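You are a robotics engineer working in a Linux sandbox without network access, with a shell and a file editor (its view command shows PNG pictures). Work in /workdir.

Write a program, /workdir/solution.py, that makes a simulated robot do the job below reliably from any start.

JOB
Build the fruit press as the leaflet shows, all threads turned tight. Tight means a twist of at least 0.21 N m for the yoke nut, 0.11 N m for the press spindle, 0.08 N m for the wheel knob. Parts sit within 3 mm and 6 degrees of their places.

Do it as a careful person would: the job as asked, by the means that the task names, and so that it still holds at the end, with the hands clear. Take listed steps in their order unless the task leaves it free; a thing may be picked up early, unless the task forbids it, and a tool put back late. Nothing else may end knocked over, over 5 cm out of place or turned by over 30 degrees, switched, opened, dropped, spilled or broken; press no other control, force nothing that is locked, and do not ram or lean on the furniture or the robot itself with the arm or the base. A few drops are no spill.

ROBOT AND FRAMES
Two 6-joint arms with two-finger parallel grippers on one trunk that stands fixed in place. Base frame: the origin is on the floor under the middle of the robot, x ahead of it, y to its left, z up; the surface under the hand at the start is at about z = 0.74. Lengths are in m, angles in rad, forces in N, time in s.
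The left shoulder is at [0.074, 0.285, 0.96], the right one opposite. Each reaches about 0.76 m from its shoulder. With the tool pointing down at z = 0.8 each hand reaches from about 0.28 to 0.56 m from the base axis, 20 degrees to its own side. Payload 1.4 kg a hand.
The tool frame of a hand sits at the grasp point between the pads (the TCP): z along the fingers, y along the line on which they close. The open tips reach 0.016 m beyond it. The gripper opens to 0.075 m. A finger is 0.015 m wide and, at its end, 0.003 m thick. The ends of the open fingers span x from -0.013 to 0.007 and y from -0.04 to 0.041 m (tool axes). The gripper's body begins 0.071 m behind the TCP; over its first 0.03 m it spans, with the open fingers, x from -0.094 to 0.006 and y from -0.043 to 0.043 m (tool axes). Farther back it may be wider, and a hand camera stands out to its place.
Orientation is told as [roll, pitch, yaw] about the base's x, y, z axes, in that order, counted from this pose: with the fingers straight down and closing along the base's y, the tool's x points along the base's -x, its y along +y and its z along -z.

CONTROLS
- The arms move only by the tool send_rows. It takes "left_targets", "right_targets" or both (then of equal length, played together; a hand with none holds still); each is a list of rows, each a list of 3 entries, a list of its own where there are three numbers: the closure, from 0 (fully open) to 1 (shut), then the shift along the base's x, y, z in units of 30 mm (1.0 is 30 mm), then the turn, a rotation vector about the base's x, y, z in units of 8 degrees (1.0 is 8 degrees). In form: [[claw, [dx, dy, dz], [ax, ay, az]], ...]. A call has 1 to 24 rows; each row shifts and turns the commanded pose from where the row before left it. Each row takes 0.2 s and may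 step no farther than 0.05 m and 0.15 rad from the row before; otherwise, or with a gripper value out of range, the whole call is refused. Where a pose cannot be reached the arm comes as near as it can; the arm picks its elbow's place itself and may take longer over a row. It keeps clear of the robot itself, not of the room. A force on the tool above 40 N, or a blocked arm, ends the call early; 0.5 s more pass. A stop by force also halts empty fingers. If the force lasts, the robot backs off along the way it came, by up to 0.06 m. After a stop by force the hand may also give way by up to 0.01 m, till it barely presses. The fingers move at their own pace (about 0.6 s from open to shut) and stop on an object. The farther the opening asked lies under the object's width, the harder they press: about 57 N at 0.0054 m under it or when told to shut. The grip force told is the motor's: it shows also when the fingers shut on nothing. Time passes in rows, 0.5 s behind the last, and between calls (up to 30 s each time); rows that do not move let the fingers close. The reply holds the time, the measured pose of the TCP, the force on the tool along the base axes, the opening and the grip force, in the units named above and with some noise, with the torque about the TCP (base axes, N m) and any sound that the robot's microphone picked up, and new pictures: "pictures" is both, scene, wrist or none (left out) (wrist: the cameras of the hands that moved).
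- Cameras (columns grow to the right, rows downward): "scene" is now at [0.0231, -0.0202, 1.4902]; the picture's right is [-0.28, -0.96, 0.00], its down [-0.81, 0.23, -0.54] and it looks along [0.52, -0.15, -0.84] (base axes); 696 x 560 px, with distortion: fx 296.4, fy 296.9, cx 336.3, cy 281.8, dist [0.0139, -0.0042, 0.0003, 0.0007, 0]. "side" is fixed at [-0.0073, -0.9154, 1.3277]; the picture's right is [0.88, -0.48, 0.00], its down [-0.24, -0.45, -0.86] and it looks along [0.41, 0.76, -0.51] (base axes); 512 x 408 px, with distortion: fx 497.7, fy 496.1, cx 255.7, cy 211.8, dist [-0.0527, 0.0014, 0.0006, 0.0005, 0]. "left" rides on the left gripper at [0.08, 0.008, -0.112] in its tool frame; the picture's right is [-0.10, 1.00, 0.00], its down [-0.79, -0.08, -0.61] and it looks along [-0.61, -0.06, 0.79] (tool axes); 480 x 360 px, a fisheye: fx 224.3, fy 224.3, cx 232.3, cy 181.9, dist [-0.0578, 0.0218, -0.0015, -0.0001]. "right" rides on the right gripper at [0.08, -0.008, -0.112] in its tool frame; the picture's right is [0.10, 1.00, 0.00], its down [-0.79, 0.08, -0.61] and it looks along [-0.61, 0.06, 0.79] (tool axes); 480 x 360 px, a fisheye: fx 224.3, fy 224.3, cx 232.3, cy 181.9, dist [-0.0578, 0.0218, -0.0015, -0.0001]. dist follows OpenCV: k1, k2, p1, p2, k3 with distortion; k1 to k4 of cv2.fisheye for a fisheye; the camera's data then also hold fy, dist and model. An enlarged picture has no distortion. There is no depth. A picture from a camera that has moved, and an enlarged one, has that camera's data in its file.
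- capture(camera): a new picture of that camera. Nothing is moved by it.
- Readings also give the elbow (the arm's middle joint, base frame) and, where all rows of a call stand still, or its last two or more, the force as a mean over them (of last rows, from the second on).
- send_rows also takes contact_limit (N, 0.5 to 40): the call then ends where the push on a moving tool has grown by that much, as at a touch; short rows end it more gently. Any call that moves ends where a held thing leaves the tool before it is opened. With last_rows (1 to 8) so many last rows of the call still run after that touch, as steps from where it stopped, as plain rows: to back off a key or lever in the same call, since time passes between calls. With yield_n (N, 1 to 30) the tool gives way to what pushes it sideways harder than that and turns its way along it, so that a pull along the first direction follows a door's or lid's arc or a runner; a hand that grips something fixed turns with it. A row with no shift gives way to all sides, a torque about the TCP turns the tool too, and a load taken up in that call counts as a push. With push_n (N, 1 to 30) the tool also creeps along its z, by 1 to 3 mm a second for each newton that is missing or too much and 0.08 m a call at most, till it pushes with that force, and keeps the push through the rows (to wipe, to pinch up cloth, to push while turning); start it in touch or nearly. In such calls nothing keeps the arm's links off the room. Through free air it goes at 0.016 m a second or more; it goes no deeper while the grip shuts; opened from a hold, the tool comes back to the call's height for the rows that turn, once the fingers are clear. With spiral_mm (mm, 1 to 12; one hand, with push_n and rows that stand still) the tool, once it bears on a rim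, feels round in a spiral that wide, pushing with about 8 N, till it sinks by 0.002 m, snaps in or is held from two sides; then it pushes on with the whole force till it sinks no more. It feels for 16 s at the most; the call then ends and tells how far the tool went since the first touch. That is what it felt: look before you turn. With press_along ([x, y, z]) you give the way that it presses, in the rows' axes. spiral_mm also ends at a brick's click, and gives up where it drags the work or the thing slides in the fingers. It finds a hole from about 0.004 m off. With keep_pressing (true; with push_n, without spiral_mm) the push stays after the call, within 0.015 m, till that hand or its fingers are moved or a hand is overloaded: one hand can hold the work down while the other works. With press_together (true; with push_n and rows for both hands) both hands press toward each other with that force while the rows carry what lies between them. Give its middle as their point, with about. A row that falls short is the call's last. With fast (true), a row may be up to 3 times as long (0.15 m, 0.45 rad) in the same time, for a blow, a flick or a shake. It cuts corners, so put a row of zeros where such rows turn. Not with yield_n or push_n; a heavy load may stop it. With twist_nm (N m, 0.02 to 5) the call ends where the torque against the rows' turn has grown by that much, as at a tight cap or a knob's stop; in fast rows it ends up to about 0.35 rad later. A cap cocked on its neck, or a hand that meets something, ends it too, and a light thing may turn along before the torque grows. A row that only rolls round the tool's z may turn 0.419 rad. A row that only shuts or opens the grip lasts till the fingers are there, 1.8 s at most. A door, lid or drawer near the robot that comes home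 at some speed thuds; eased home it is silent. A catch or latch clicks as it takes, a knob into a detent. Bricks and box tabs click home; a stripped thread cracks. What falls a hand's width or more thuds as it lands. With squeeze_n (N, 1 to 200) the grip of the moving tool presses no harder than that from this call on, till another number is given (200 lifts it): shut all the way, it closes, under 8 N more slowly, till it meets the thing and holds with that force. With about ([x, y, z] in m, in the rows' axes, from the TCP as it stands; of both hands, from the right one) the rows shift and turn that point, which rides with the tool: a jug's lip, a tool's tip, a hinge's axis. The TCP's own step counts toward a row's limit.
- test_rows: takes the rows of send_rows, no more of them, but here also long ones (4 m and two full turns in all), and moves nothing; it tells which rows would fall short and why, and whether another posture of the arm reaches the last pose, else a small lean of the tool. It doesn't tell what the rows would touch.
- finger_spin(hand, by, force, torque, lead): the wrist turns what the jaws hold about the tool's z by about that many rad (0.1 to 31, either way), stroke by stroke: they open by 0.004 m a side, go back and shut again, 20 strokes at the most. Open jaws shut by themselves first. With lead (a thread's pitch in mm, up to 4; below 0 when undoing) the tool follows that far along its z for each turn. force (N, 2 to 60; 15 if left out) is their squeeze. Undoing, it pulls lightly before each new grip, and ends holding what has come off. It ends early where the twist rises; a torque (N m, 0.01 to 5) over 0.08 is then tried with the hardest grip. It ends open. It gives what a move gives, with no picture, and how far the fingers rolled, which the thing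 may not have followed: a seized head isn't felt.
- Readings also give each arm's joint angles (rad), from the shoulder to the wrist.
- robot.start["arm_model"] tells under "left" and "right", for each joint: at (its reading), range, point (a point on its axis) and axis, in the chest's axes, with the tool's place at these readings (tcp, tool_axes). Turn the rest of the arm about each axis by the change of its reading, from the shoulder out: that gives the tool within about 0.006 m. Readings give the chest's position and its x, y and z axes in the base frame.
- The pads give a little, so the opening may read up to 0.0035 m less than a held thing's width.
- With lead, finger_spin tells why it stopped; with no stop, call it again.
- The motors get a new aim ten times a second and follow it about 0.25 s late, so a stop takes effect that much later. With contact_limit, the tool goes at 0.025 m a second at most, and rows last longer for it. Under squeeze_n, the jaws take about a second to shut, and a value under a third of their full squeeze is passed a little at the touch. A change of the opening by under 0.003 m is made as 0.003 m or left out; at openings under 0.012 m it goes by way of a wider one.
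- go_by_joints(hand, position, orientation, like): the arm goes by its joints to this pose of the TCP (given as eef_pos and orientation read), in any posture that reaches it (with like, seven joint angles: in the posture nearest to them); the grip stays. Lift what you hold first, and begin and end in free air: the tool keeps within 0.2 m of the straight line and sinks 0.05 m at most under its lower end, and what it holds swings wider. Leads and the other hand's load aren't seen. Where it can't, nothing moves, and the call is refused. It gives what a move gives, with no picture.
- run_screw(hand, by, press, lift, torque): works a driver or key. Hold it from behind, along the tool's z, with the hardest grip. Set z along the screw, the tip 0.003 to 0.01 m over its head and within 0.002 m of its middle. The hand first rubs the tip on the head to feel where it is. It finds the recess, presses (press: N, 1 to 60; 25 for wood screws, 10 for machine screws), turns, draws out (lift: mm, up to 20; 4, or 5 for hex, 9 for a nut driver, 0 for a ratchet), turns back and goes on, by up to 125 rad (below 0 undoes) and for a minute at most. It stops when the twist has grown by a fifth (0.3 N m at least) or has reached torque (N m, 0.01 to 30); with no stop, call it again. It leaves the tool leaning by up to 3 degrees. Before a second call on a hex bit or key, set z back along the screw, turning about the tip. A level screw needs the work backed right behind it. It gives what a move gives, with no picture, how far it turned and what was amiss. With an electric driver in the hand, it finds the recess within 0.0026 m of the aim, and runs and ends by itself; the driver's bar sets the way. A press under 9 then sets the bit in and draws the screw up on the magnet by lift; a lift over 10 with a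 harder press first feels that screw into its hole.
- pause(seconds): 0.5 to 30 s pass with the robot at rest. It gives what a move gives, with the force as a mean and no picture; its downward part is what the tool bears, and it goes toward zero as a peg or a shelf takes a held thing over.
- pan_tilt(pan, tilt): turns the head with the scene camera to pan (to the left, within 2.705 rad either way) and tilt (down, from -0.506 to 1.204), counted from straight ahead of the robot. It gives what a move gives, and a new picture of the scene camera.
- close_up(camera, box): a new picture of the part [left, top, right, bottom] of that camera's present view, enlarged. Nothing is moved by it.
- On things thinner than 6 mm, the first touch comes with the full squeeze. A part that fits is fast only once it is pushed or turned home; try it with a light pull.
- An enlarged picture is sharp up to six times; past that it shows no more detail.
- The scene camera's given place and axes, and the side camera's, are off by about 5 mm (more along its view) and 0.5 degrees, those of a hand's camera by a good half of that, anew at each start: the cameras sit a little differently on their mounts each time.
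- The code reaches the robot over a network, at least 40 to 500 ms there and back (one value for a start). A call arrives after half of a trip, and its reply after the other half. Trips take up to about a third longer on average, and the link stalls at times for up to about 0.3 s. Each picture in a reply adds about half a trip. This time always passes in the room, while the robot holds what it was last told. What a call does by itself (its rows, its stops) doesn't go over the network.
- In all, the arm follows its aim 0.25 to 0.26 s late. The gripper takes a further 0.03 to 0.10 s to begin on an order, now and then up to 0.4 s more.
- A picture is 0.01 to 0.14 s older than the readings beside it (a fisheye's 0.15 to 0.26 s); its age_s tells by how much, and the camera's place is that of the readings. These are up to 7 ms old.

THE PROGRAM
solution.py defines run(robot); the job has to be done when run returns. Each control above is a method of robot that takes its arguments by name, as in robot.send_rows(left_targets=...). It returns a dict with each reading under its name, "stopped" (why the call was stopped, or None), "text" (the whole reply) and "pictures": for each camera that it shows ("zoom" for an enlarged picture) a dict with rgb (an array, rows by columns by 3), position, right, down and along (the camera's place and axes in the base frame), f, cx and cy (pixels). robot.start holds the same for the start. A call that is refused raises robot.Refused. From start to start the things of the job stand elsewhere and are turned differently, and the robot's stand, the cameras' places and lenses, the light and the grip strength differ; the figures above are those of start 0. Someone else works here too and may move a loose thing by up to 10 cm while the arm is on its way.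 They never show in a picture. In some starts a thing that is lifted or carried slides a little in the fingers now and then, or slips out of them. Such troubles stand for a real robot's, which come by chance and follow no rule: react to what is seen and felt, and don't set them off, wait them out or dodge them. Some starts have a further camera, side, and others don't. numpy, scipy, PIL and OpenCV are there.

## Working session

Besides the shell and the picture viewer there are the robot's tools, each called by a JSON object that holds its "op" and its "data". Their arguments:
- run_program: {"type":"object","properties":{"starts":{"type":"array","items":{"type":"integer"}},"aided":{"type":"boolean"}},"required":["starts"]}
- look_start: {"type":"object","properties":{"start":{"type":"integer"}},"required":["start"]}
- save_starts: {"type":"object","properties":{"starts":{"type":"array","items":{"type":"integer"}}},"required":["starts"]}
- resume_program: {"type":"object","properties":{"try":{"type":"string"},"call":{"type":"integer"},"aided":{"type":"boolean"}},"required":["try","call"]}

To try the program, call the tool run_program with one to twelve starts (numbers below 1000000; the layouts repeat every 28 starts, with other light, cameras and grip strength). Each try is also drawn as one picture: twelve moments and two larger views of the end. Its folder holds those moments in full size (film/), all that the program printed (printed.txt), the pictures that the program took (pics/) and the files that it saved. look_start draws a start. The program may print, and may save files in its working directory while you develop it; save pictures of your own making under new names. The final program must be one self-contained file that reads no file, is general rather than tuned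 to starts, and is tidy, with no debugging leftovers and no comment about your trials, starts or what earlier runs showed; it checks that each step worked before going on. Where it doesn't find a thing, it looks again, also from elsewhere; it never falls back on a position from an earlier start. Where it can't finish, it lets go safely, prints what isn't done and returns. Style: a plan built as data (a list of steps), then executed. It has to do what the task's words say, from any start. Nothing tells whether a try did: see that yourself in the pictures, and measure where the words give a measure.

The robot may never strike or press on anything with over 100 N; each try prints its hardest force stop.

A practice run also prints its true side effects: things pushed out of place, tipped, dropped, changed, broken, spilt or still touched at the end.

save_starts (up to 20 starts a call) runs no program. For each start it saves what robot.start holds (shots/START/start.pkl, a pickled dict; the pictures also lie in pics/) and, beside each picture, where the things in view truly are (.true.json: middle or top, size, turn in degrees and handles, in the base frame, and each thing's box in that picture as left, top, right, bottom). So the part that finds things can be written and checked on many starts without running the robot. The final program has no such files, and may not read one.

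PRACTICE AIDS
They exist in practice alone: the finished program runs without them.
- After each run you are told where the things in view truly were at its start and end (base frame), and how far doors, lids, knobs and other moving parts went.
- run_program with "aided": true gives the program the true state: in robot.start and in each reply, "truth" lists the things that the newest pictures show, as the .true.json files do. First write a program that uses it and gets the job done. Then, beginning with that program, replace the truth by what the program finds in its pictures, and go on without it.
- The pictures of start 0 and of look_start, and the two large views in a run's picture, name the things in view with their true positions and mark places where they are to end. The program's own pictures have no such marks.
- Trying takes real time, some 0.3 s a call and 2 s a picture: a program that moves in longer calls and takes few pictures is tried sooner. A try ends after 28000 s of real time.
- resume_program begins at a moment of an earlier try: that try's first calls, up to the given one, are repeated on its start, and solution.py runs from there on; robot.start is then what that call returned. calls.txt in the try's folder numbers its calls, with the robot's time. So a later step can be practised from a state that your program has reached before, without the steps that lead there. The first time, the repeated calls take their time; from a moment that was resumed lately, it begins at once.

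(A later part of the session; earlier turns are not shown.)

```bash
cd /workdir; cat src/i_planner.py src/k_plan.py
```

```text
# ---------------------------------------------------------------- planning moves

@dataclass
class Thread:
    torque: float               # N m that count as tight
    travel: float               # from where it starts to where it is tight
    pitch: float


@dataclass(eq=False)
class Place:
    """Where a thing is to go."""
    support: Thing              # None for the table
    local: np.ndarray           # the pose there
    gates: tuple = ()           # where the thing enters something on its way down: height over the place, and play
    thread: Thread = None

    @property
    def pose(self):
        return self.support.pose @ self.local if self.support else self.local

    @property
    def slack(self):
        play = min([play for _, play in self.gates], default=0) / MM
        if self.thread:
            return doubt((0.4, 0.4, 2), (0.7, 0.7, 2))
        return doubt((play, play, 0.4), (1.5, 1.5, 2)) if self.support else ON_TABLE

    @property
    def entry(self):
        """Where the thing is set down; a threaded one goes on from there by turning."""
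        return raised(self.pose, self.thread.travel if self.thread else 0)


@dataclass
class Grasp:
    arm: Arm
    pose: np.ndarray            # of the hand
    turn: float                 # of the pinch about the thing's z, a multiple of its fold
    width: float                # of the thing between the pads
    gap: float                  # beside it, for each finger on its way in and out
    cost: float
    firm: bool                  # or a makeshift

    @property
    def opening(self):
        return self.width + 2 * self.gap


@dataclass
class Move:
    take: Grasp
    give: Grasp
    place: Place
    cost: float

    @property
    def fold(self):
        """How the thing will be turned in its place."""
        return at(R=rz(self.give.turn - self.take.turn))


def cheapest(options):
    return min(filter(None, options), key=lambda option: option.cost, default=None)


def turned_about(T, centre, angle):
    """The pose T, turned about the upright through the centre."""
    return pose(centre, rz(angle)) @ pose(-centre) @ T


class Planner:
    TILTS = np.arange(-70, 71, 10) * DEG                    # of the hand on a thing, about the closing line
    GAPS = ((10 * MM, 0.0), (6 * MM, 0.4), (3.5 * MM, 1.5))     # and their costs
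    LEAST_ROOM, SPARE_HEIGHT, TRAVEL_HEIGHT, HANDOVER_COST = 0.03, 0.016, 0.11, 3.0
    TUCKED = np.array([-0.15, 1.2, 1.45, 0.0])              # the joints between azimuth and roll

    def __init__(self, world, arms):
        self.world, self.arms = world, arms
        self.whim, self.chance = 0.0, np.random.default_rng(0)      # after a mishap, whim makes it try another way

    @staticmethod
    def arm_clear(arm, joints, terrain):
        elbow, knuckle, wrist = chain(arm.hand, joints)[1][2:5]
        return terrain.clear(np.vstack([np.linspace(elbow, knuckle, 7)[2:], wrist]), 45)

    def hand_fits(self, arm, T, opening, terrain):
        tips, rest = hand_clouds(opening)
        return (terrain.clear(apply(T, tips), 2, 0.5) and terrain.clear(apply(T, rest), 4, 2)
                and self.arm_clear(arm, arm.joints_for(T), terrain))

    @staticmethod
    def rise(points, terrain, margin=8):
        """How far the points have to be lifted to be clear of everything."""
        return max(0.0, margin * MM - terrain.above(points, margin).min())

    def headroom(self, arm, T, cloud, terrain):
        """How high over T the hand is well clear of everything, as far as it reaches."""
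        heights = np.linspace(0, self.rise(apply(T, cloud), terrain, 15), 24)
        room = joint_room(arm.joints_for(np.array([raised(T, height) for height in heights])))
        return heights[np.argmax(np.r_[room[1:], -1] < 0.02)]

    @staticmethod
    def holding(arm, T, grasp):
        """The pose of the hand at which the thing in it is at T; a round thing may be turned any way."""
        hand = T @ inv(arm.hold)
        return hand if arm.held.kind.looks else turned_about(hand, T[:3, 3], yaw_of(grasp.pose @ inv(hand)))

    def sweep(self, arm, T, centre, way, limit=3.3):
        """How far the hand can turn from T about the upright through the centre, that way round."""
        angles = np.arange(0.1, limit, 0.1)
        room = joint_room(arm.joints_for(np.array([turned_about(T, centre, way * angle) for angle in angles])))
        return 0.1 * np.argmax(np.r_[room, -1] < self.LEAST_ROOM)

    def grasps(self, kind, T, terrain, rise, threaded=False, only=None):
        """For each arm and way to hold a thing at T, the best grasp from which the hand can rise that far."""
        styles = list(itertools.product(kind.pinches + kind.makeshifts, (0, np.pi) if kind.looks else (0,), self.TILTS))
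        firm = len(styles) * len(kind.pinches) // len(kind.pinches + kind.makeshifts)
        holds = np.array([frame @ at(R=rz(flip) @ ry(-tilt)) @ pose(-PAD) for (frame, _), flip, tilt in styles])
        poses = T @ np.array(around(kind.folds, at()))[:, None] @ holds
        lean = np.arccos(np.clip(poses[..., 2, 2], -1, 1))
        found = {}
        for arm in self.arms:
            joints = arm.joints_for(poses)
            room, spare = (np.minimum(joint_room(joints), joint_room(arm.joints_for(pose(UP * height) @ poses)))
                           for height in (rise, rise + self.SPARE_HEIGHT))
            costs = (lean / (25 * DEG)) ** 2 + 0.1 * joints[..., 5] ** 2 * (not threaded)
            costs += sum(0.15 / (free.clip(0, 0.5) + 0.05) for free in (room, spare))
            costs += self.whim * self.chance.random(costs.shape)
            for fold, style in sorted(zip(*np.nonzero((room > self.LEAST_ROOM) & (lean < 62 * DEG))), key=costs.item):
                hand, cost, width = poses[fold, style], costs[fold, style], styles[style][0][1]
                best = found.get((arm, style))
                if (best and best.cost <= cost) or (only is not None and (arm, style) not in only):
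                    continue
                cost += style >= firm
                if threaded:
                    stroke = self.sweep(arm, hand, T[:3, 3], -1)
                    cost += 3.3 - stroke if stroke >= 1.2 else np.inf
                for gap, more in self.GAPS:
                    if cost + more < (best.cost if best else np.inf) and self.hand_fits(arm, hand, width + 2 * gap, terrain):
                        found[arm, style] = Grasp(arm, hand, 2 * np.pi * fold / kind.folds, width, gap, cost + more, style < firm)
                        break
        return found

    def grasps_at(self, thing, T, without, threaded=False, only=None):
        """The grasps on a thing at T, given the terrain without it."""
        shape = thing.kind.shape
        rise = self.rise(apply(T, shape.skin), without)
        return self.grasps(thing.kind, T, Terrain(without.heights, [(shape, T)]), rise, threaded, only)

    def turning_grasp(self, thing):
        grasp = cheapest(self.grasps_at(thing, thing.pose, self.world.terrain([thing]), True).values())
        if not grasp:
            raise Failed(f'no hand gets at the {thing.name}')
        return grasp

    @staticmethod
    def pair(takes, gives, place):
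        return cheapest(Move(take, gives[key], place, take.cost + gives[key].cost)
                        for key, take in takes.items() if key in gives)

    def stops(self, thing, without, spacing=0.045):
        """Free places where a thing can stand for a while."""
        shape = thing.kind.shape
        spots = ground_grid(spacing)
        spots = spots[self.world.room_around(spots) > 0.05]
        turns = np.arange(4) * np.pi / 4 if thing.kind.folds == 2 else [0]
        places = [Place(None, flat(x, y, turn)) for x, y, _ in spots for turn in turns]
        places = [place for place in places if without.clear(apply(place.pose, shape.skin), 18, -1)
                  and self.world.room_around(apply(place.pose, shape.skin)).min() > 0.025]
        homes = [home for home in self.world.homes(thing) if without.clear(apply(home.pose, shape.skin * 0.8), 0, -3)]
        return homes + places

    def move(self, thing, places):
        """The next move that brings a thing to one of the places: straight, or to a stop where it is taken anew."""
        without = self.world.terrain([thing])
        takes = self.grasps_at(thing, thing.pose, without)
        gives = {place: {key: grasp for key, grasp in self.grasps_at(thing, place.entry, without, bool(place.thread)).items()
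                         if grasp.firm} for place in places}
        ends = [grasp for grasps in gives.values() for grasp in grasps.values()]
        if not takes or not ends:
            raise Failed(f'no hand gets at the {thing.name}' if ends else f'no hand gets the {thing.name} to its place')
        best = cheapest(self.pair(takes, gives[place], place) for place in places)
        easiest = cheapest(takes.values()), cheapest(ends)
        if not best or best.cost > sum(grasp.cost for grasp in easiest) + self.HANDOVER_COST + 1.5:
            stops = sorted(self.stops(thing, without), key=lambda stop: (stop.support is None) * 0.1 + max(
                abs(norm(stop.pose[:2, 3] - SHOULDER[grasp.arm.hand][:2]) - 0.36) for grasp in easiest))
            for stop in stops[:16]:
                there = self.grasps_at(thing, stop.pose, without)
                first = self.pair(takes, there, stop)
                second = cheapest(self.pair(there, gives[place], place) for place in places)
                if first and second:
                    first.cost += second.cost + self.HANDOVER_COST + 3 * (thing.kind.topples and stop.support is None)
                    best = cheapest([best, first])
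        if not best:
            raise Failed(f'there is no way to bring the {thing.name} to its place')
        return best

    def move_aside(self, thing, keep_free, goal):
        """A move that takes a thing off the ground that these shapes cover, to where it is handy for the goal."""
        without = self.world.terrain([thing])
        takes = self.grasps_at(thing, thing.pose, without)
        shoulder = min(SHOULDER.values(), key=lambda shoulder: norm(shoulder - goal))
        stops = sorted(self.stops(thing, Terrain(without.heights, keep_free), 0.025),
                       key=lambda stop: abs(norm(stop.pose[:2, 3] - shoulder[:2]) - 0.33)
                       + 0.3 * norm(stop.pose[:3, 3] - thing.pose[:3, 3]))
        after = Terrain(without.heights, keep_free[-1:])
        for stop in stops:
            move = self.pair(takes, self.grasps_at(thing, stop.pose, after, only=takes), stop)
            if move and move.cost < cheapest(takes.values()).cost + 4:
                return move
        raise Failed(f'there is no room for the {thing.name}')

    def site(self):
        """Where to pull the base so that the hands reach over it, and what lies in the way."""
        world = self.world
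        start, outline = world.base.pose, apply(world.base.pose, BASE.shape.cloud(8 * MM)) * [1, 1, 0] + UP * TABLE_Z
        near_rack = min(HANDS, key=lambda hand: norm(SHOULDER[hand] - world.rack.middle))
        loose = [thing for thing in world.located([world.base, world.rack, world.holder])]
        fixed = world.terrain([world.base, *loose], walls=False)
        skins = {thing: apply(thing.pose, thing.kind.shape.skin[::3]) * [1, 1, 0] + UP * TABLE_Z for thing in loose}
        footprint = Terrain(0 * world.floor, [(BASE.shape, start)])

        def reach_cost(point):
            away = {hand: norm(point[:2] - SHOULDER[hand][:2]) for hand in HANDS}
            return 40 * max(0, min(away.values()) - 0.385) + 15 * max(0, away[near_rack] - 0.41)
        best = (reach_cost(start[:3, 3]) - 0.4, start, [])
        for angle in yaw_of(start) + np.r_[30:151:5, 210:331:5] * DEG:
            in_way = set()
            for shift in np.outer(np.arange(0.01, 0.3, 0.01), heading(angle)):
                if world.room_around(start[:3, 3] + shift) < 0.07 or not fixed.clear(outline + shift, 15, -1):
                    break
                in_way |= {thing for thing in loose if not footprint.clear(skins[thing] - shift, 15, -1)}
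                cost = reach_cost(start[:3, 3] + shift) + 2 * norm(shift) + sum(
                    0.1 + 10 * thing.kind.shape.radius for thing in in_way)
                if cost < best[0]:
                    best = (cost, shifted(start, shift), [thing for thing in loose if thing in in_way])
        return best[1:]

    def pull(self, goal):
        """A grasp on the base's rim, on the side toward the goal."""
        base, terrain = self.world.base, self.world.terrain()
        shift = goal[:3, 3] - base.pose[:3, 3]
        options = []
        for pinch_place in itertools.product(BASE.pinches, around(2, at())):
            (frame, width), side = pinch_place
            askew = abs(wrap(bearing(apply(base.pose @ side, frame[:3, 3]) - base.pose[:3, 3]) - bearing(shift)))
            if askew < 16 * DEG:
                rim = Kind('rim', BASE.shape, (), 1, 1, ((side @ frame, width),))
                ends = self.grasps(rim, goal, self.world.terrain([base], [(BASE.shape, goal)]), 0.03)
                move = self.pair(self.grasps(rim, base.pose, terrain, 0.03), ends, None)
                options += [(move.cost + 10 * askew, move.take)] if move else []
        if not options:
            raise Failed('no hand gets at the rim of the press base')
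        return min(options, key=lambda option: option[0])[1]

    def outlook(self, arm, point, side=0.0):
        """A pose well over everything from which the hand's camera looks at the point, turned about that far aside."""
        terrain, cloud = self.world.terrain(), np.vstack(hand_clouds(WIDEST))
        turns = sorted(np.arange(-180, 180, 20) * DEG, key=lambda turn: abs(turn - side))
        for turn, height, tilt in itertools.product(turns, (0.22, 0.17, 0.26), (0, 20 * DEG, -20 * DEG)):
            R = rz(bearing(point - SHOULDER[arm.hand]) + turn) @ ry(-tilt)
            ray = R @ arm.mount[:3, 2]
            T = pose(point + ray * height / ray[2], R)
            joints = arm.joints_for(T)
            if (joint_room(joints) > 0.1 and terrain.clear(apply(T, cloud), 45 if arm.calibration.looks < 2 else 20)
                    and self.arm_clear(arm, joints, terrain)):
                return T
        return None

    def route(self, arm, T, opening=None):
        """Joint angles that lead to T: straight up, across above everything, and straight down."""
        terrain, begin = self.world.terrain(), arm.calibration.pose_at(arm.target)
        cloud = arm.cloud(opening)
        if joint_room(arm.joints_for(T)) < -0.03:
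            raise Failed(f'the {arm.hand} arm does not reach that far')
        far = norm(T[:2, 3] - begin[:2, 3]) > 0.05

        def upward(end, cloud, margin, spare):
            points = apply(end, cloud)
            needed = self.rise(points, terrain, margin)
            wanted = max(needed + spare, far * (TABLE_Z + self.TRAVEL_HEIGHT - points[:, 2].min()))
            reached = arm.calibration.pose_at(arm.line_up(end, wanted, 2 * MM)[-1])[2, 3] - end[2, 3]
            return arm.line_up(end, max(reached - 0.1 * MM, 0), 0.02) if reached >= needed - 2 * MM else None

        def across(corners, margin):
            path = []
            for a, b in zip(corners, corners[1:]):
                ends = [forward(arm.hand, joints) for joints in (a, (a + b) / 2, b)]
                steps = [twist_of(inv(A) @ B) for A, B in zip(ends, ends[1:])]
                count = int(sum(max(norm(step[:3]) / 0.042, norm(step[3:]) / 0.13) for step in steps)) + 1
                fine = np.linspace(a, b, 3 * count + 1)[1:]
                if not all(terrain.clear(apply(arm.calibration.pose_at(joints), cloud), margin, margin - 2)
                           and self.arm_clear(arm, joints, terrain) for joints in fine):
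                    return None
                path += list(fine[2::3])
            return path

        for margin, spare in itertools.product((15, 8, 3), (0.0, 0.05, 0.11, 0.2)):
            up, down = upward(begin, arm.cloud(), margin, spare), upward(T, cloud, margin, spare)
            for share in (0, 0.2, 0.4, 0.7, 1) if up and down else ():
                corners = [end + share * (np.r_[end[0], self.TUCKED, end[5]] - end) for end in (up[-1], down[-1])]
                path = across([up[-1], *(corners if share else ()), down[-1]], margin)
                if path:
                    return up[1:], path + down[::-1] * (len(down) > 1)
        raise Failed(f'the {arm.hand} arm finds no clear way')


# ---------------------------------------------------------------- the plan

@dataclass
class Step:
    text: str
    thing: Thing
    places: list                # any of these that is still free will do


def make_plan(world):
    """The steps of the leaflet, in its order."""
    def places(support, poses, gates_mm, thread=None):
        return [Place(support, local, tuple(np.array(gates_mm) * MM), thread) for local in poses]
    base, sieve, spindle = world.base, world.sieve, world.spindle
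    pocket_depth, cap_top = SIEVE_TOP - SIEVE_FLOOR, DISH_FLOOR + SIEVE_FLOOR + BLOCK_TOP - CAP_SOCKET + CAP_HEIGHT
    pockets = places(sieve, around(10, at(STAVE_RING, z=SIEVE_FLOOR)), [(STAVE_LENGTH, 4), (pocket_depth, 1)])
    studs = places(base, around(2, at(POST_X, z=NUT_SEAT)), [(NUT_LEAD_IN, 1.2)],
                   Thread(0.21, (STUD_TOP - NUT_LEAD_IN - NUT_SEAT) * MM, 1.5 * MM))
    spindle_thread = Thread(0.11, (POST_SHOULDER + BUSH_TOP - THREAD_FOOT - SPINDLE_LEAD_IN - cap_top) * MM, 4 * MM)
    knob_thread = Thread(0.08, (SPINDLE_TOP - KNOB_LEAD_IN - HEX_TOP - HUB_TOP) * MM, 1.5 * MM)
    return [
        Step('lay the sieve in the dish', sieve, places(base, [at(z=DISH_FLOOR)], [(4.1, 1.5)])),
        *[Step(f'stand {stave.name} in a pocket', stave, pockets)
          for stave in sorted(world.staves, key=lambda stave: -stave.middle[0])],
        Step('set the hoop over the staves', world.hoop,
             places(sieve, [at(z=SIEVE_FLOOR + STAVE_LENGTH - HOOP_SKIRT)], [(HOOP_SKIRT, 1.5)])),
        Step('lower the block into the basket', world.block,
             places(sieve, [at(z=SIEVE_FLOOR)], [(STAVE_LENGTH + 3, 3), (pocket_depth, 2.5)])),
        Step('set the cap on the block', world.cap, places(world.block, [at(z=BLOCK_TOP - CAP_SOCKET)], [(CAP_SOCKET, 1)])),
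        Step('lay the yoke on the posts', world.yoke,
             places(base, [at(z=POST_SHOULDER)], [(STUD_TOP - POST_SHOULDER, 0.6)])),
        *[Step(f'screw the {nut.name} tight', nut, studs) for nut in world.nuts],
        Step('screw the spindle down tight', spindle, places(base, [at(z=cap_top)], [(THREAD_FOOT + SPINDLE_LEAD_IN, 1)], spindle_thread)),
        Step('set the wheel on the spindle', world.wheel,
             places(spindle, [at(z=HEX_TOP)], [(SPINDLE_TOP - HEX_TOP, 2.5), (SQUARE_TOP - HEX_TOP, 0.6)])),
        Step('screw the knob tight', world.knob, places(spindle, [at(z=HEX_TOP + HUB_TOP)], [(KNOB_LEAD_IN, 1.2)], knob_thread))]
```

```bash
cd /workdir; cat src/j_job.py
```

```text
# ---------------------------------------------------------------- doing the steps

class Missing(Failed):
    """A thing is not where it was thought to be."""

    def __init__(self, thing):
        super().__init__(f'the {thing.name} is not where it was')
        self.thing = thing


class Job:
    PARKED = {'left': np.array([-0.35, -0.3, 0.97, 1.37, 0, 0]), 'right': np.array([0, -0.3, 0.97, 1.37, 0, 0])}
    HOLD_DOUBTS = (doubt((1.5, 0.5, 0.3), (1, 2, 1)), doubt((4, 0.7, 4), (2, 8, 2)))      # as taken; after a slide
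    HOVER, PRESS, TORQUE_MARGIN = 5 * MM, 3 * MM, 1.5
    PROBES = [(0, 0), (0, 0)] + [radius * heading(2.4 * k)[:2] for k, radius in enumerate(np.sqrt(np.linspace(0.5, 6, 22)))]

    def __init__(self, robot):
        self.world, self.arms = World(), [Arm(robot, hand) for hand in HANDS]
        self.head, self.planner = Head(robot, self.world), Planner(self.world, self.arms)

    # ---- getting about

    def travel(self, arm, T, opening=None):
        for other in self.arms:
            if other is not arm:
                self.park(other)
        up, onward = self.planner.route(arm, T, opening)
        if up:
            arm.follow(up)
        if opening:
            arm.set_opening(opening)
        arm.arrive(onward[:-1], T)

    def park(self, arm):
        if not arm.parked:
            up, onward = self.planner.route(arm, arm.calibration.pose_at(self.PARKED[arm.hand]))
            if up:
                arm.follow(up)
            arm.follow(onward, exact=False)
            arm.parked = True

    # ---- looking

    def look(self, arm, wanted=(), points=None):
        """Takes a picture with the hand's camera and learns from it where the hand, its load and the things are."""
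        view = arm.picture(points)
        camera = arm.calibration.freedom(arm.motors, arm.sides)
        view.pose, screens = arm.pose @ arm.mount, arm.screens()
        if arm.held:
            self.find_load(arm, view, screens)
            screens.append(Item(arm.held.kind.shape, arm.pose @ arm.hold, rides=True))
        fit = self.world.fit(view, camera, screens, wanted)
        if fit:
            mine = fit.columns[camera]
            arm.calibration.learn(arm.sides, camera, fit.amounts[mine], fit.covariance[mine, mine])
            view.pose = arm.pose @ arm.mount
        return view

    def find_load(self, arm, view, screens):
        """Measures how the thing in the hand lies there."""
        if arm.emptied:
            raise Blocked(f'the {arm.held.name} has slipped out of the {arm.hand} hand')
        for doubts, hold in zip(self.HOLD_DOUBTS, (arm.first_hold, arm.hold)):
            item = Item(arm.held.kind.shape, arm.pose @ hold, (Freedom(arm.pose @ pose(PAD), np.diag(doubts)),))
            fit = Fit(view, [item], None, screens).search()
            if item.fits and np.abs(fit.amounts).max() < 3:
                arm.hold = inv(arm.pose) @ fit.pose_of(item)
                arm.first_hold = arm.first_hold if doubts is self.HOLD_DOUBTS[0] else arm.hold
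                return

    def sight(self, arm, thing, points):
        """A look that has to show the thing, or something that rests on it."""
        def shows(points, share):
            for link in thing.stack:
                link.loosen(share)
            view = self.look(arm, thing.stack, points)
            if thing.doubt[5] > 20 * DEG:
                self.world.find_turn(thing, view, arm.screens())
            return any(other.shown for other in self.world.things if thing in other.stack)
        if not (shows(points, 0.4) or shows(points, 1.5) or (shows(None, 3) and shows(points, 0.4))):
            raise Missing(thing)

    def calibrate(self, arm):
        """Looks at the things on the arm's side from a few places, which shows the errors of its joints."""
        near = sorted(self.world.located(), key=lambda thing: norm(thing.middle - SHOULDER[arm.hand]))
        middle = np.mean([thing.middle for thing in near[:4]] + [self.world.base.middle] * 3, 0)
        for side in (0, 0.9, -0.9, 0.4, -0.4):
            T = self.planner.outlook(arm, middle, side)
            if T is not None and arm.calibration.looks < 3:
                self.travel(arm, T, 0.07)
                self.look(arm)
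        if arm.calibration.looks < 2:
            raise Failed(f'the {arm.hand} camera does not show the parts')

    def prepare(self):
        for arm in self.arms:
            arm.find_fingers()
            arm.follow(np.linspace(arm.joints, self.PARKED[arm.hand], 14)[1:], exact=False)
            arm.parked = True
        self.head.survey()

    # ---- taking and putting

    def reach_for(self, thing, grasp):
        """Shuts the fingers on a thing; gives its pose in the hand, or None where it lies too unlike what was planned."""
        arm, hold = grasp.arm, inv(grasp.pose) @ thing.pose
        if arm.calibration.looks < 2:
            self.calibrate(arm)

        def over(height):
            return raised(thing.pose @ inv(hold), height)
        terrain = self.world.terrain()
        low = self.planner.rise(apply(over(0), hand_clouds(grasp.opening)[0]), terrain, 15) - 5 * MM
        high = max(low, self.planner.headroom(arm, over(0), arm.cloud(grasp.opening), terrain))
        self.travel(arm, over(high), grasp.opening)
        self.look(arm)
        for _ in range(3):
            self.sight(arm, thing, np.vstack([apply(thing.pose, thing.kind.shape.skin[::5]), arm.pose[:3, 3]]))
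            change = twist_of(inv(grasp.pose) @ over(0))
            if norm(change[:3]) > 15 * MM or norm(change[3:]) > 7 * DEG:
                return None
            miss = arm.miss(over(low))
            arm.settle(over(low), 0.3 * grasp.gap)
            if miss < 2 * grasp.gap:
                break
        arm.follow(arm.straight(over(0), 8 * MM), still=1)
        if arm.miss(over(0)) > 4 * MM:
            raise Blocked(f'the fingers do not get around the {thing.name}')
        arm.resume(1.0)
        aside = apply(inv(arm.pose) @ over(0), PAD) - PAD
        arm.jaws(0)
        if not -4.5 * MM < arm.opening - grasp.width < 2.5 * MM:
            arm.jaws(grasp.opening)
            raise Missing(thing)
        return shifted(hold, aside * [1, 0, 1])

    def put(self, thing, move):
        """Sets the thing in the hand down in its place, feeling it through each gate on the way, and lets go."""
        arm, grasp, place, shape = move.give.arm, move.give, move.place, thing.kind.shape
        gates, deepest = place.gates or ((0, 5 * MM),), max(7 * MM, 0.14 * norm(shape.skin[:, :2], axis=1).max())

        def over(height, aside=(0, 0)):
            return self.planner.holding(arm, shifted(place.entry @ move.fold, np.r_[aside, height]), grasp)

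        def height():
            return (arm.pose @ arm.hold)[2, 3] - place.entry[2, 3]

        def look(height):
            points = apply(place.entry @ move.fold, shape.skin[::5])
            points = np.vstack([points + UP * height, points, apply(arm.pose @ arm.hold, shape.skin[::5])])
            points = np.vstack([points[points[:, 2] < points[:, 2].min() + height + 0.03], arm.pose[:3, 3]])
            if place.support:
                self.sight(arm, place.support.stack[0], points)
            else:
                self.look(arm, (), points)

        def enter(gate, play):
            depth = min(deepest, gate + self.PRESS)
            for attempt, probe in enumerate(self.PROBES):
                aside = np.array(probe) * min(play, 1.2 * MM)
                if attempt % 3 == 0 and (play < 3 * MM or attempt):
                    arm.settle(over(gate + self.HOVER), 2 * MM)
                    look(gate + self.HOVER)
                arm.come_down(over(gate - depth, aside), depth + 9 * MM)
                if gate < 2 * MM or height() < gate - min(depth - 3.5 * MM, gate / 2):
                    return aside
            raise Failed(f'the {thing.name} does not go in')

        top = gates[0][0] + self.HOVER
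        high = max(top, self.planner.headroom(arm, over(0), arm.cloud(), self.world.terrain()))
        self.travel(arm, over(high))
        for _ in range(4):
            look(height())
            aside = [enter(gate, play) for gate, play in gates][-1]
            for press in (self.PRESS, 3 * self.PRESS):
                if height() > MM or press == self.PRESS:
                    arm.follow(arm.straight(over(-press, aside), 4 * MM), still=1)
            if height() < 2.5 * MM:
                break
            arm.lift(top + self.HOVER + 3 * self.PRESS, 5 * MM)
        else:
            raise Failed(f'the {thing.name} does not go all the way down')
        T = turned_about(place.entry @ move.fold, place.entry[:3, 3], yaw_of(arm.pose @ arm.hold @ inv(place.entry @ move.fold))
                         ) if place.thread else place.pose @ move.fold
        thing.put(T, place.support, place.slack)
        hold, arm.held = arm.hold, None
        if place.thread:
            self.tighten(thing, place, grasp, T @ inv(hold))
        else:
            self.let_go(thing, grasp)

    def tighten(self, thing, place, grasp, start):
        try:
            self.screw(thing, place, grasp, start)
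        finally:
            self.let_go(thing, grasp)

    def screw(self, thing, place, grasp, start):
        """Turns a thing down its thread till it is tight. The hand holds it at start, and turns back between strokes."""
        arm, thread, axis, first = grasp.arm, place.thread, place.pose[:3, 3], thing.pose
        sweep, travel, flat = self.planner.sweep(arm, start, axis, -1), first[2, 3] - axis[2], np.pi / 3
        angle = behind = 0.0        # how far the hand is turned, and how much farther the thing is

        def sunk(angle):
            return np.clip((angle + behind - np.pi) / (2 * np.pi) * thread.pitch, 0, max(travel, 0))

        def hand_at(angle, lift=0.0):
            return raised(turned_about(start, axis, -angle), lift - sunk(angle))

        def arc(to, step, lift):
            angles = np.linspace(angle, to, int(abs(to - angle) / step) + 2)[1:]
            return list(arm.joints_for(np.array([hand_at(between, lift) for between in angles])))

        snug = False
        while behind < (travel / thread.pitch + 4) * 2 * np.pi:
            before, free = angle, behind > 0 and travel - sunk(sweep) > thread.pitch + MM
            path = arc(min(sweep, angle + 0.5), 0.05, 0) if snug else arc(
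                sweep, 0.41 if free else 0.145, -self.PRESS * (behind < 2 * np.pi))
            try:
                arm.follow(path, exact=False, jaws=0, fast=bool(free), twist_nm=self.TORQUE_MARGIN * thread.torque)
                stopped = False
            except Blocked:
                stopped = True
            angle = wrap(yaw_of(start @ inv(arm.pose)) - np.pi / 2) + np.pi / 2
            thing.put(raised(turned_about(first, axis, -angle - behind), -sunk(angle)), place.support, place.slack)
            if arm.opening < grasp.width - 5 * MM:
                raise Blocked(f'the fingers have lost the {thing.name}')
            if snug and stopped and angle - before < 0.3:
                thing.tight = True
                thing.doubt = np.r_[thing.doubt[:5], 45 * DEG]
                return
            snug, back = stopped, flat * ((angle + 0.15) // flat)
            if back > 0 and angle > sweep - 0.5:
                start = raised(start, grasp.pose[2, 3] - start[2, 3])
                path = arc(angle - back, 0.41, 6 * MM)
                angle, behind = angle - back, behind + back
                arm.follow([*path[:-1], *arm.descent(hand_at(angle), 6 * MM)], exact=False, jaws=grasp.opening, fast=True, still=1)
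                arm.settle(hand_at(angle), 3 * MM)
        raise Failed(f'the {thing.name} does not get tight')

    def let_go(self, thing, grasp):
        """Opens the hand, lifts it off the thing and looks at that."""
        arm = grasp.arm
        arm.resume(1.0)
        arm.jaws(grasp.opening)
        arm.lift(self.planner.rise(apply(arm.pose, hand_clouds(arm.opening)[0]), self.world.terrain(), 15))
        self.sight(arm, thing, apply(thing.pose, thing.kind.shape.skin[::5]))

    def carry(self, thing, move):
        """Makes a move. Where the thing cannot be put in its place, it goes back to where it came from."""
        arm, width = move.take.arm, move.take.width
        hold = self.reach_for(thing, move.take)
        if hold is None:
            return
        origin = next((home for home in self.world.homes(thing) if self.sits(thing, home)), Place(thing.support, thing.local))
        arm.held, arm.held_width, arm.hold, arm.first_hold, thing.local = thing, width, hold, hold, None
        try:
            self.put(thing, move)
        except Failed:
            if arm.held and not arm.emptied:
                self.put(thing, Move(move.take, move.take, origin, 0))
            raise

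    def go_on_screwing(self, thing, place):
        grasp = self.planner.turning_grasp(thing)
        hold = self.reach_for(thing, grasp)
        if hold is not None:
            self.tighten(thing, place, grasp, thing.pose @ inv(hold))

    # ---- the base

    def bring_base_near(self):
        """One move toward having the base where the hands reach over it; true once it is there."""
        base = self.world.base
        goal, in_way = self.planner.site()
        if in_way:
            way = [(BASE.shape, blend(base.pose, goal, share)) for share in np.linspace(0, 1, 7)]
            self.carry(in_way[0], self.planner.move_aside(in_way[0], way, goal[:3, 3]))
        elif not np.allclose(goal, base.pose):
            self.pull(self.planner.pull(goal), goal[:3, 3] - base.pose[:3, 3])
        else:
            return True

    def pull(self, grasp, shift):
        """Drags the base by its rim, with a pull that grows till it follows."""
        arm, base = grasp.arm, self.world.base
        if self.reach_for(base, grasp) is None:
            return
        start, before, way, force, done = arm.pose, base.pose, shift / norm(shift), 4.0, 0.0
        for _ in range(40):
            aim = min(done + 0.015, norm(shift))
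            joints = arm.joints_for(shifted(start, way * aim))
            try:
                arm.follow([joints], lead=jacobian(arm.hand, joints)[:3].T @ (way * force + UP * 6) / arm.STIFFNESS, still=1)
            except Blocked:
                break
            done = (arm.pose[:3, 3] - start[:3, 3]) @ way
            force += (aim - done - 2 * MM) * 130
            if done > norm(shift) - 5 * MM or force > 25:
                break
        done = (arm.pose[:3, 3] - start[:3, 3]) @ way
        arm.follow([arm.joints_for(shifted(start, way * done))], still=1)
        base.put(shifted(before, (arm.pose[:3, 3] - start[:3, 3]) * [1, 1, 0]), None, ON_TABLE)
        base.loosen(2)
        self.let_go(base, grasp)

    # ---- the steps

    def sits(self, thing, place):
        if not thing.located or thing.support is not place.support:
            return False
        off = inv(place.local) @ thing.local
        askew = abs(wrap(yaw_of(off), 2 * np.pi / thing.kind.folds)) if thing.kind.looks and not place.thread else 0
        return norm(off[:3, 3]) < 2.8 * MM and max(tilt_of(off), askew) < 5.5 * DEG

    @staticmethod
    def on_thread(thing, place):
        if not (place.thread and thing.support is place.support):
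            return False
        off = inv(place.local) @ thing.local
        return norm(off[:2, 3]) < 4 * MM and off[2, 3] < place.thread.travel + 2 * MM

    def done(self, step):
        return any(self.sits(step.thing, place) and (step.thing.tight or not place.thread) for place in step.places)

    def find_again(self, thing):
        """Looks for a thing that is not where it was; or for what it rests on, if that has gone with it."""
        gone = next(link for link in thing.stack if link is thing or not link.shown)
        gone.support = gone.local = None
        for arm in self.arms:
            self.park(arm)
        self.head.survey()
        if not gone.located:
            raise Failed(f'the {gone.name} cannot be found')

    def persist(self, action, tries=6):
        """Repeats an action, with what it takes to make up for a mishap, till it tells that it is done."""
        trouble = Failed('too many attempts')
        for _ in range(tries):
            try:
                if action():
                    return
            except Failed as mishap:
                trouble = mishap
                self.recover(mishap)
        raise trouble

    def recover(self, mishap):
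        for arm in self.arms:
            if arm.emptied:
                lost, arm.held = arm.held, None
                lost.support = None
                self.find_again(lost)
        if any(arm.held for arm in self.arms):
            raise mishap
        if isinstance(mishap, Missing):
            self.find_again(mishap.thing)

    def do(self, step):
        thing = step.thing
        free = [place for place in step.places
                if not any(self.sits(other, place) for other in self.world.things if other is not thing)]

        def attempt():
            started = [place for place in free if self.on_thread(thing, place)]
            if started:
                self.go_on_screwing(thing, started[0])
            else:
                self.carry(thing, self.planner.move(thing, free))
            return self.done(step)
        self.persist(attempt)
```

```bash
cd /workdir; cat dev/lib.py dev/wrap.py dev/xscrew2.py dev/p2.py dev/allplan.sh dev/sm.py dev/ed.py
```

```text
import sys,glob,json,pickle,time,os
for _f in sorted(glob.glob('/workdir/src/*.py')): exec(compile(open(_f).read(),_f,'exec'))
np.set_printoptions(precision=4,suppress=True,linewidth=170)
U=np.r_[[1000]*3,[57.3]*3]
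def loadpic(path):
    if path.endswith('.png'): path=path[:-4]
    p=json.load(open(path+'.json')); p['rgb']=cv2.imread(path+'.png')[...,::-1].copy(); return p
def draw(F,k=2,gamma=0.7,im=None):
    if im is None: im=cv2.resize((255*(F.view.rgb[...,::-1]/255.)**gamma).astype('uint8'),None,fx=k,fy=k,interpolation=cv2.INTER_CUBIC)
    if len(getattr(F,'owner',[])):
        px=F.view.project(F._points()[0]); hits=F.hits if len(getattr(F,'hits',[]))==len(px) else np.zeros(len(px))
        for u,h in zip(px,hits):
            cv2.circle(im,tuple(int(v) for v in ((u+.5)*k-.5)*16),12,(0,255,0) if h>.5 else (0,0,255),-1,cv2.LINE_AA,4)
    return im
def truth(s): 
    out={}
    for f in glob.glob(f'/workdir/shots/{s}/pics/*.true.json'):
        t=json.load(open(f)); 
        for x in (t if isinstance(t,list) else t['things']): out[x['name'],tuple(x['centre'])]=x
    return list(out.values())
DEBUG=os.environ.get('DEBUG')
import lib
from lib import *
import gzip,hashlib,traceback
KINDS={k.name:k for k in vars(lib).values() if isinstance(k,Kind)}
G=dict(n=0,job=None,fits=[],last=None,pic=0)
def log(*a):
    with open('log.txt','a') as f: print(f"[{G['n']}]",*a,file=f)
def crash():
    t=traceback.format_exc(); log(t); print(f"[{G['n']}]",t.strip().split('\n')[-1][:100])
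class Proxy:
    def __init__(s,r): s._r=r; s.start=r.start; s.Refused=r.Refused
    def __getattr__(s,name):
        f=getattr(s._r,name)
        def g(**k):
            r=f(**k); G['n']+=1
            if 'left_eef_pos' not in r:
                os.makedirs('looks',exist_ok=True); p=dict(next(iter(r['pictures'].values()))); p['rgb']=cv2.imencode('.png',p['rgb'])[1]; pickle.dump(p,open(f"looks/{G['n']:04d}.pic",'wb')); return r
            G['last']=r; G['nm']=G['n']
            extra=[l for l in r.get('text','').split('\n') if not l.startswith(('left_','right_','time','chest','head')) and 'joints allow' not in l and 'stops so far' not in l and 'icture' not in l and l.strip()]
            if extra or r.get('stopped'): log('TEXT',r.get('stopped'),' | '.join(extra)[:400])
            return r
        return g
def key(r): return hashlib.md5(repr([r['time'],list(r['left_eef_pos']),list(r['right_eef_pos'])]).encode()).hexdigest()[:12]
def save(tag,extra=None,path=None):
    job=G['job']
    for a in job.arms: a.lens.rgb=a.lens.gx=a.lens.gy=None
    class P(pickle.Pickler):
        def persistent_id(s,o): return 'robot' if isinstance(o,Proxy) else o.name if isinstance(o,Kind) and o.name in KINDS else None
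    os.makedirs('/workdir/states',exist_ok=True); k=key(G['last'])
    if not path and G.get('n0')==G['n']: return
    with gzip.open(path or f'/workdir/states/{k}.pkl','wb',1) as f: P(f).dump((job,G['nm'],extra))
    if not path: log('STATE',tag,k,'call',G['nm'],'t',G['last']['time'])
def load(k,robot=None):
    class P(pickle.Unpickler):
        def persistent_load(s,i): return robot if i=='robot' else KINDS[i]
    with gzip.open(k if '/' in k else f'/workdir/states/{k}.pkl','rb') as f: return P(f).load()
def hook(cls,name,before=None,after=None):
    f=getattr(cls,name)
    def g(s,*a,**k):
        if before: before(s,*a,**k)
        r=f(s,*a,**k)
        if after: after(s,r,*a,**k)
        return r
    setattr(cls,name,g)
def fmt(x,d=1): return '('+' '.join(f'{v:.{d}f}' for v in x)+')'
def ms(i): return f'{i.seen}/{i.match*100:.0f}/{i.weakest*100:.0f}'
def sent(a,r,rows,**k):
    T=a.calibration.pose_at(a.target); P=a.pose
    log(f' {a.hand[0]} rows{len(rows)} z{(P[2,3]-TABLE_Z)*1e3:.0f} lag',fmt((apply(P,PAD)-apply(T,PAD))*1e3),fmt(np.degrees(rlog(P[:3,:3]@T[:3,:3].T))),'F',fmt(a.force,0),'M',fmt(a.moment,2),f'w{a.opening*1e3:.1f}')
def refined(f,r,*a,**k):
    if f not in G['fits']: G['fits'].append(f)
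def before_look(j,arm,*a,**k):
    if isinstance(arm.robot,Proxy): os.makedirs('looks',exist_ok=True); save('',(arm,a,k),f"looks/{G['n']+1:04d}.pkl")
    G['fits']=[]; G['was']=(arm.pose,arm.hold,{t:t.pose for t in j.world.located()}); G['t0']=time.process_time()
def after_look(j,view,arm,wanted=(),points=None):
    P,H,was=G['was']; ts=[t for t in j.world.things if t.sighting and t.sighting.seen>=12 and t.located]; ts=sorted(ts,key=lambda t:(t not in wanted,-t.sighting.seen))[:4]
    s=' '.join(f"{t.name.split()[-1]}:{ms(t.sighting)}"+(fmt((t.middle-apply(was[t],t.kind.shape.centre))*1e3) if t in wanted else '') for t in ts)
    mine=[f for f in G['fits'] if f.camera is None]
    h=f" held {ms(mine[-1].items[0])} d"+fmt(twist_of(pose(-PAD)@arm.hold@inv(H)@pose(PAD))*U) if arm.held and mine else ''
    log(' LOOK',arm.hand[0],'corr',fmt((arm.pose[:3,3]-P[:3,3])*1e3),fmt(np.degrees(rlog(arm.pose[:3,:3]@P[:3,:3].T))),s+h,f"{time.process_time()-G['t0']:.1f}s")
    items=[Item(t.kind.shape,t.pose) for t in j.world.in_view(view)]+([Item(arm.held.kind.shape,arm.pose@arm.hold)] if arm.held else [])
    if items:
        F=Fit(view,items,None,arm.screens()); F._sample()
        if len(F.owner):
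            px,nn,_=F._linearise(); wh,st=view.edges_across(px,nn,2.5); F.hits=(np.minimum(2*st,1)*np.exp(-.5*(wh/.9)**2)).max(1)
        os.makedirs('ov',exist_ok=True); cv2.imwrite(f"ov/{G['n']:04d}.jpg",draw(F,1.5),[1,88])
hook(Arm,'_send',after=sent); hook(Fit,'refine',after=refined); hook(Job,'look',before_look,after_look)
def bcarry(j,thing,m): log('CARRY',thing.name,m.take.arm.hand,f'tilt {np.degrees(tilt_of(m.take.pose)):.0f}/{np.degrees(tilt_of(m.give.pose)):.0f} gaps {m.take.gap*1e3:.0f}/{m.give.gap*1e3:.0f} cost {m.cost:.1f} to',m.place.support.name if m.place.support else 'table',fmt(m.place.local[:3,3]*1e3,0)); save('carry')
def acarry(j,r,thing,m):
    if thing.located: log('PLACED',thing.name,fmt(twist_of(inv(m.place.pose@m.fold)@thing.pose)*U))
hook(Job,'carry',bcarry,acarry)
hook(Job,'put',lambda j,t,m:save('put',(t,m)))
hook(Job,'screw',lambda j,*a:save('screw',a),lambda j,r,t,*a:log('SCREWED',t.name,t.tight))
hook(Job,'pull',lambda j,g,s:(log('PULL',fmt(s*1e3)),save('pull')))
hook(Arm,'find_fingers',after=lambda a,r:log('fingers',a.hand,r,fmt(a.mount[:3,3]*1e3)))
hook(Job,'find_again',lambda j,t:log('MISSING',t.name),lambda j,r,t:log('FOUND',fmt(t.pose[:3,3]*1e3,0)))
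hook(Job,'recover',lambda j,m:(log('NOTE mishap',m),save('recover',str(m))))
def begin(robot):
    robot=Proxy(robot); G['last']=robot.start
    if robot.start['time']==0:
        job=G['job']=Job(robot); job.prepare(); log('missing',[t.name for t in job.world.things if not t.located]); save('prepared'); return job,None
    k=key(robot.start)
    if not os.path.exists(f'/workdir/states/{k}.pkl'):
        c=[(abs(float(l.split()[-1])-robot.start['time']),-int(f.split('/')[-2][:3]),l.split()[3]) for f in glob.glob(f'/workdir/runs/*_start{START()}/log.txt') for l in open(f) if '] STATE' in l]
        k=min(c)[2]; log('nearest state',min(c))
    job,G['n'],extra=load(k,robot); G['job']=job; G['n0']=G['nm']=G['n']
    for a in job.arms:
        m=a.motors; a.take(robot.start); log('resumed',fmt(np.degrees(a.motors-m),2))
    return job,extra

def START(): return int(os.getcwd().split('start')[-1].split('_')[0])
class Replay:
    def __init__(s,d,n): s.d,s.n=d,n
    def pic(s):
        p=pickle.load(open(f'{s.d}/looks/{s.n:04d}.pic','rb')); p['rgb']=cv2.imdecode(p['rgb'],1); s.n+=1; return p
    def capture(s,camera): return {'pictures':{camera:s.pic()}}
    def close_up(s,**k): return {'pictures':{'zoom':s.pic()}}
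def replay(d,n):
    job,_,(arm,a,k)=load(f'{d}/looks/{n:04d}.pkl',Replay(d,n)); G['job']=job; G['n']=n; return job,arm,a,k
from wrap import *
prod=Job.screw
def xs(job,thing,place,grasp,start):
    if thing.kind is not KNOB: return prod(job,thing,place,grasp,start)
    save('xscrew',(thing,place,grasp,start))
    arm=grasp.arm; axis=place.pose[:3,3]; first=thing.pose; h0=first[2,3]-axis[2]
    for d in range(3,22,3):
        arm.follow(arm.straight(raised(start,-d*MM),3*MM),still=1); h=arm.pose[2,3]-start[2,3]; log('AT probe',d,round(h*1e3,1))
        if -h<d*MM-6*MM: break
    h+=h0
    stroke=np.pi/3*min(3,job.planner.sweep(arm,start,axis,-1)//(np.pi/3)); log('AT stroke',stroke,'h',h)
    def path(a0,a1,z0,z1,step):
        n=int(abs(a1-a0)/step)+1
        return arm.joints_for(np.array([raised(turned_about(start,axis,-a),z-h0) for a,z in zip(np.linspace(a0,a1,n+1)[1:],np.linspace(z0,z1,n+1)[1:])]))
    def ang(): return wrap(yaw_of(start@inv(arm.pose))-1.5)+1.5
    def where(t):
        log('AT',t,f'h {(arm.pose[2,3]-start[2,3]+h0)*1e3:.1f} yaw {np.degrees(ang()):.1f} M {arm.moment[2]:.2f} F',fmt(arm.force,0),f'w {arm.opening*1e3:.1f}')
        assert abs(arm.opening-grasp.width)<5*MM,'lost'
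    behind=0; dz=(1.5 if thing.kind is SPINDLE else .6)*MM*stroke/np.pi
    for k in range(36):
        press=3*MM*(k<3)
        arm.jaws(0); where(f'grip {k}')
        try: arm.follow(path(0,stroke,h-press,h-dz-press,.14),exact=False,twist_nm=1.5*place.thread.torque); where(f'turned {k}')
        except Blocked:
            where('blocked'); a=ang(); a0=a; n=0
            while a<stroke+.1 and n<30:
                arm.follow(path(a,a+.035,h-dz*a/stroke,h-dz*a/stroke,.06),exact=False,still=2); a+=.035; n+=1; where(f'a {a:.2f}')
                if abs(arm.moment[2])>(.4 if thing.kind is SPINDLE else 1.2) or 'crack' in G['last']['text']:
                    thing.tight=True; break
            if thing.tight:
                thing.put(raised(turned_about(first,axis,-ang()-behind),h-h0),place.support,doubt((.4,.4,2),(.7,.7,45 if thing.kind is SPINDLE else 2))); save('tight',(thing,place,grasp,start)); return
        behind+=stroke; h-=dz
        start=raised(start,grasp.pose[2,3]-start[2,3]); T=raised(start,h-h0); arm.follow([*path(stroke,0,h+6*MM,h+6*MM,.41)[:-1],*arm.descent(T,6*MM)],exact=False,fast=True,jaws=grasp.opening,still=1); arm.settle(T,3*MM)
        thing.put(raised(turned_about(first,axis,-behind),h-h0),place.support,doubt((.2,.2,1.5),(.4,.4,4)))
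        job.look(arm,[thing],apply(thing.pose,thing.kind.shape.skin))
        if thing.shown: h=thing.pose[2,3]-axis[2]
        log('AT seen',k,thing.shown,round(h*1e3,1))
        assert h>-12*MM
    raise KeyError('never tight')
Job.screw=xs
# the whole job on a perfect kinematic robot, without pictures

from wrap import *
W=sys.modules["wrap"]; W.log=lambda *a:None; W.save=lambda *a,**k:None
OUT=[]; S=dict(width=None,rows=0,turn=0)
class R0:
    def __init__(s,n): s.start=pickle.load(open(f'/workdir/shots/{n}/start.pkl','rb'))
def send(a,rows,**k):
    S['rows']+=len(rows)+5; a.motors=a.target-a.play*a.sides
    a.opening=max((1-a.closure)*WIDEST,S['width'] if a.closure==1 else 0)
    if 'twist_nm' in k:
        th,pl=S['screw']; S['turn']+=th.pose[2,3]-pl.pose[2,3]<.0004
        if S['turn']>0:
            if S['turn']>1: a.target=S['t']; a.motors=a.target-a.play*a.sides
            else: a.target=(S['t']+a.target)/2; a.motors=a.target-a.play*a.sides
            S['t']=a.target; raise Blocked('twist')
    S['t']=a.target
Arm._send=send
class Seen: fits=True
def look(j,arm,wanted=(),points=None):
    arm.calibration.looks+=1
    for t in j.world.things: t.sighting=Seen; t.doubt=np.minimum(t.doubt,.01) if t.doubt is not None else None
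Job.look=look
def rf(j,t,g): S['width']=g.width; S['turn']=0
hook(Job,'reach_for',rf); hook(Job,'screw',lambda j,t,p,*a:S.update(screw=(t,p)))
def bc(j,th,mv):
    a=mv.take.arm; OUT.append((th.name.split()[-1][:5]+':' if th.kind is not STAVE else '')+f'{a.hand[0]}{np.degrees(tilt_of(mv.take.pose)):.0f}'+('' if mv.take.firm else 'm')+('' if mv.take.gap>.009 else f'g{mv.take.gap*1e3:.0f}')+('' if mv.give.gap>.009 else f'G{mv.give.gap*1e3:.0f}')+(f's{j.planner.sweep(a,mv.give.pose,mv.place.pose[:3,3],-1):.1f}' if mv.place.thread else '')+('>' if mv.place.support in (None,j.world.rack,j.world.holder) else ''))
hook(Job,'carry',bc)
hook(Job,'pull',lambda j,g,s:OUT.append(f'pull{norm(s)*1e3:.0f}{g.arm.hand[0]}'))
def rec(j,m): raise m
Job.recover=rec
def make(n):
    w=load(f'/workdir/worlds/{n}.pkl'); job=G['job']=Job(R0(n)); job.world=job.planner.world=job.head.world=w
    for t,xy in {7:{w.cap:(0.385,0.098),w.nuts[1]:(0.363,0.033),w.knob:(0.352,-0.03)},1:{w.cap:(0.21,-0.287)},12:{w.wheel:(0.2,0.55)}}.get(n,{}).items():
        if not t.located: t.put(flat(*xy),None,ON_TABLE)
    for a in job.arms: a.target=a.farthest=job.PARKED[a.hand].copy(); a.motors=a.target.copy(); a.parked=True; a.aim=forward(a.hand,a.motors); a.opening=.07
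    return job
def whole(job):
    job.persist(job.bring_base_near,12)
    for st in make_plan(job.world): job.do(st)
if __name__=='__main__':
  for n in map(int,sys.argv[1:]):
    t0=time.time(); OUT.clear(); S['rows']=0; job=make(n)
    try: whole(job)
    except Failed as e: OUT.append('FAILED '+str(e)+' @'+'<'.join(f.name for f in traceback.extract_tb(e.__traceback__)[::-1] if f.name!='g')[:40])
    print(n,' '.join(OUT),f"[{S['rows']*.2:.0f}s {time.time()-t0:.0f}cpu]",flush=True)
export OMP_NUM_THREADS=1 OPENBLAS_NUM_THREADS=1; cd /workdir/dev
python3 p2.py {0..9} > /tmp/pa.txt 2>&1 & python3 p2.py {10..19} > /tmp/pb.txt 2>&1; wait; cat /tmp/pa.txt /tmp/pb.txt
import sys,re
# compact summary of a run's log: one line per carry
for d in sys.argv[1:]:
    print('==',d); cur=None; out=[]
    for l in open(d+'/log.txt'):
        m=re.match(r'\[(\d+)\] (.*)',l)
        if not m:
            if re.match(r'\w+[.\w]*: ',l): out.append('  !'+l.strip()[:150])
            continue
        n,t=int(m[1]),m[2]
        if t.startswith('CARRY'): cur=dict(n=n,looks=0,moves=0,put=None); out.append(f"{n} "+re.sub(r' (tilt|gaps|cost)','',t[6:].split(' to ')[0])+(' >table' if 'to table' in t else ' >home' if ('to rack' in t or 'to holder' in t) else ''))
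        elif t.startswith('STATE put') and cur: cur['put']=n; cur['looks0']=cur['looks']; out[-1]+=f' put@{t.split()[4]}'
        elif t.startswith('STATE carry'): out[-1]+=f' @{t.split()[4]}'
        elif t.startswith('STATE screw') and out: out[-1]+=f' screw@{t.split()[4]}'
        elif t.startswith(' LOOK') and cur: cur['looks']+=1
        elif t.startswith('PLACED'): out[-1]+=f" calls {(cur['put'] or n)-cur['n']}+{n-(cur['put'] or n)} looks {cur['looks']} "+t[t.index('('):]
        elif t.startswith(('PULL','MISSING','FOUND','TEXT','missing','NOTE','SCREW')) and t!='missing []' and t.strip()!='TEXT None stops so far: 1': out.append(f'  {n} {t[:130]}')
    print('\n'.join(out))
def sub(f,a,b):
    f='/workdir/src/'+f if '/' not in f else f
    s=open(f).read(); assert s.count(a)==1,(f,a,s.count(a)); open(f,'w').write(s.replace(a,b))
def between(f,a,b,new):
    f='/workdir/src/'+f if '/' not in f else f
    s=open(f).read(); assert s.count(a)==1,(f,a,s.count(a)); i=s.index(a); j=s.index(b,i+1) if b else len(s); open(f,'w').write(s[:i]+new+s[j:])
```

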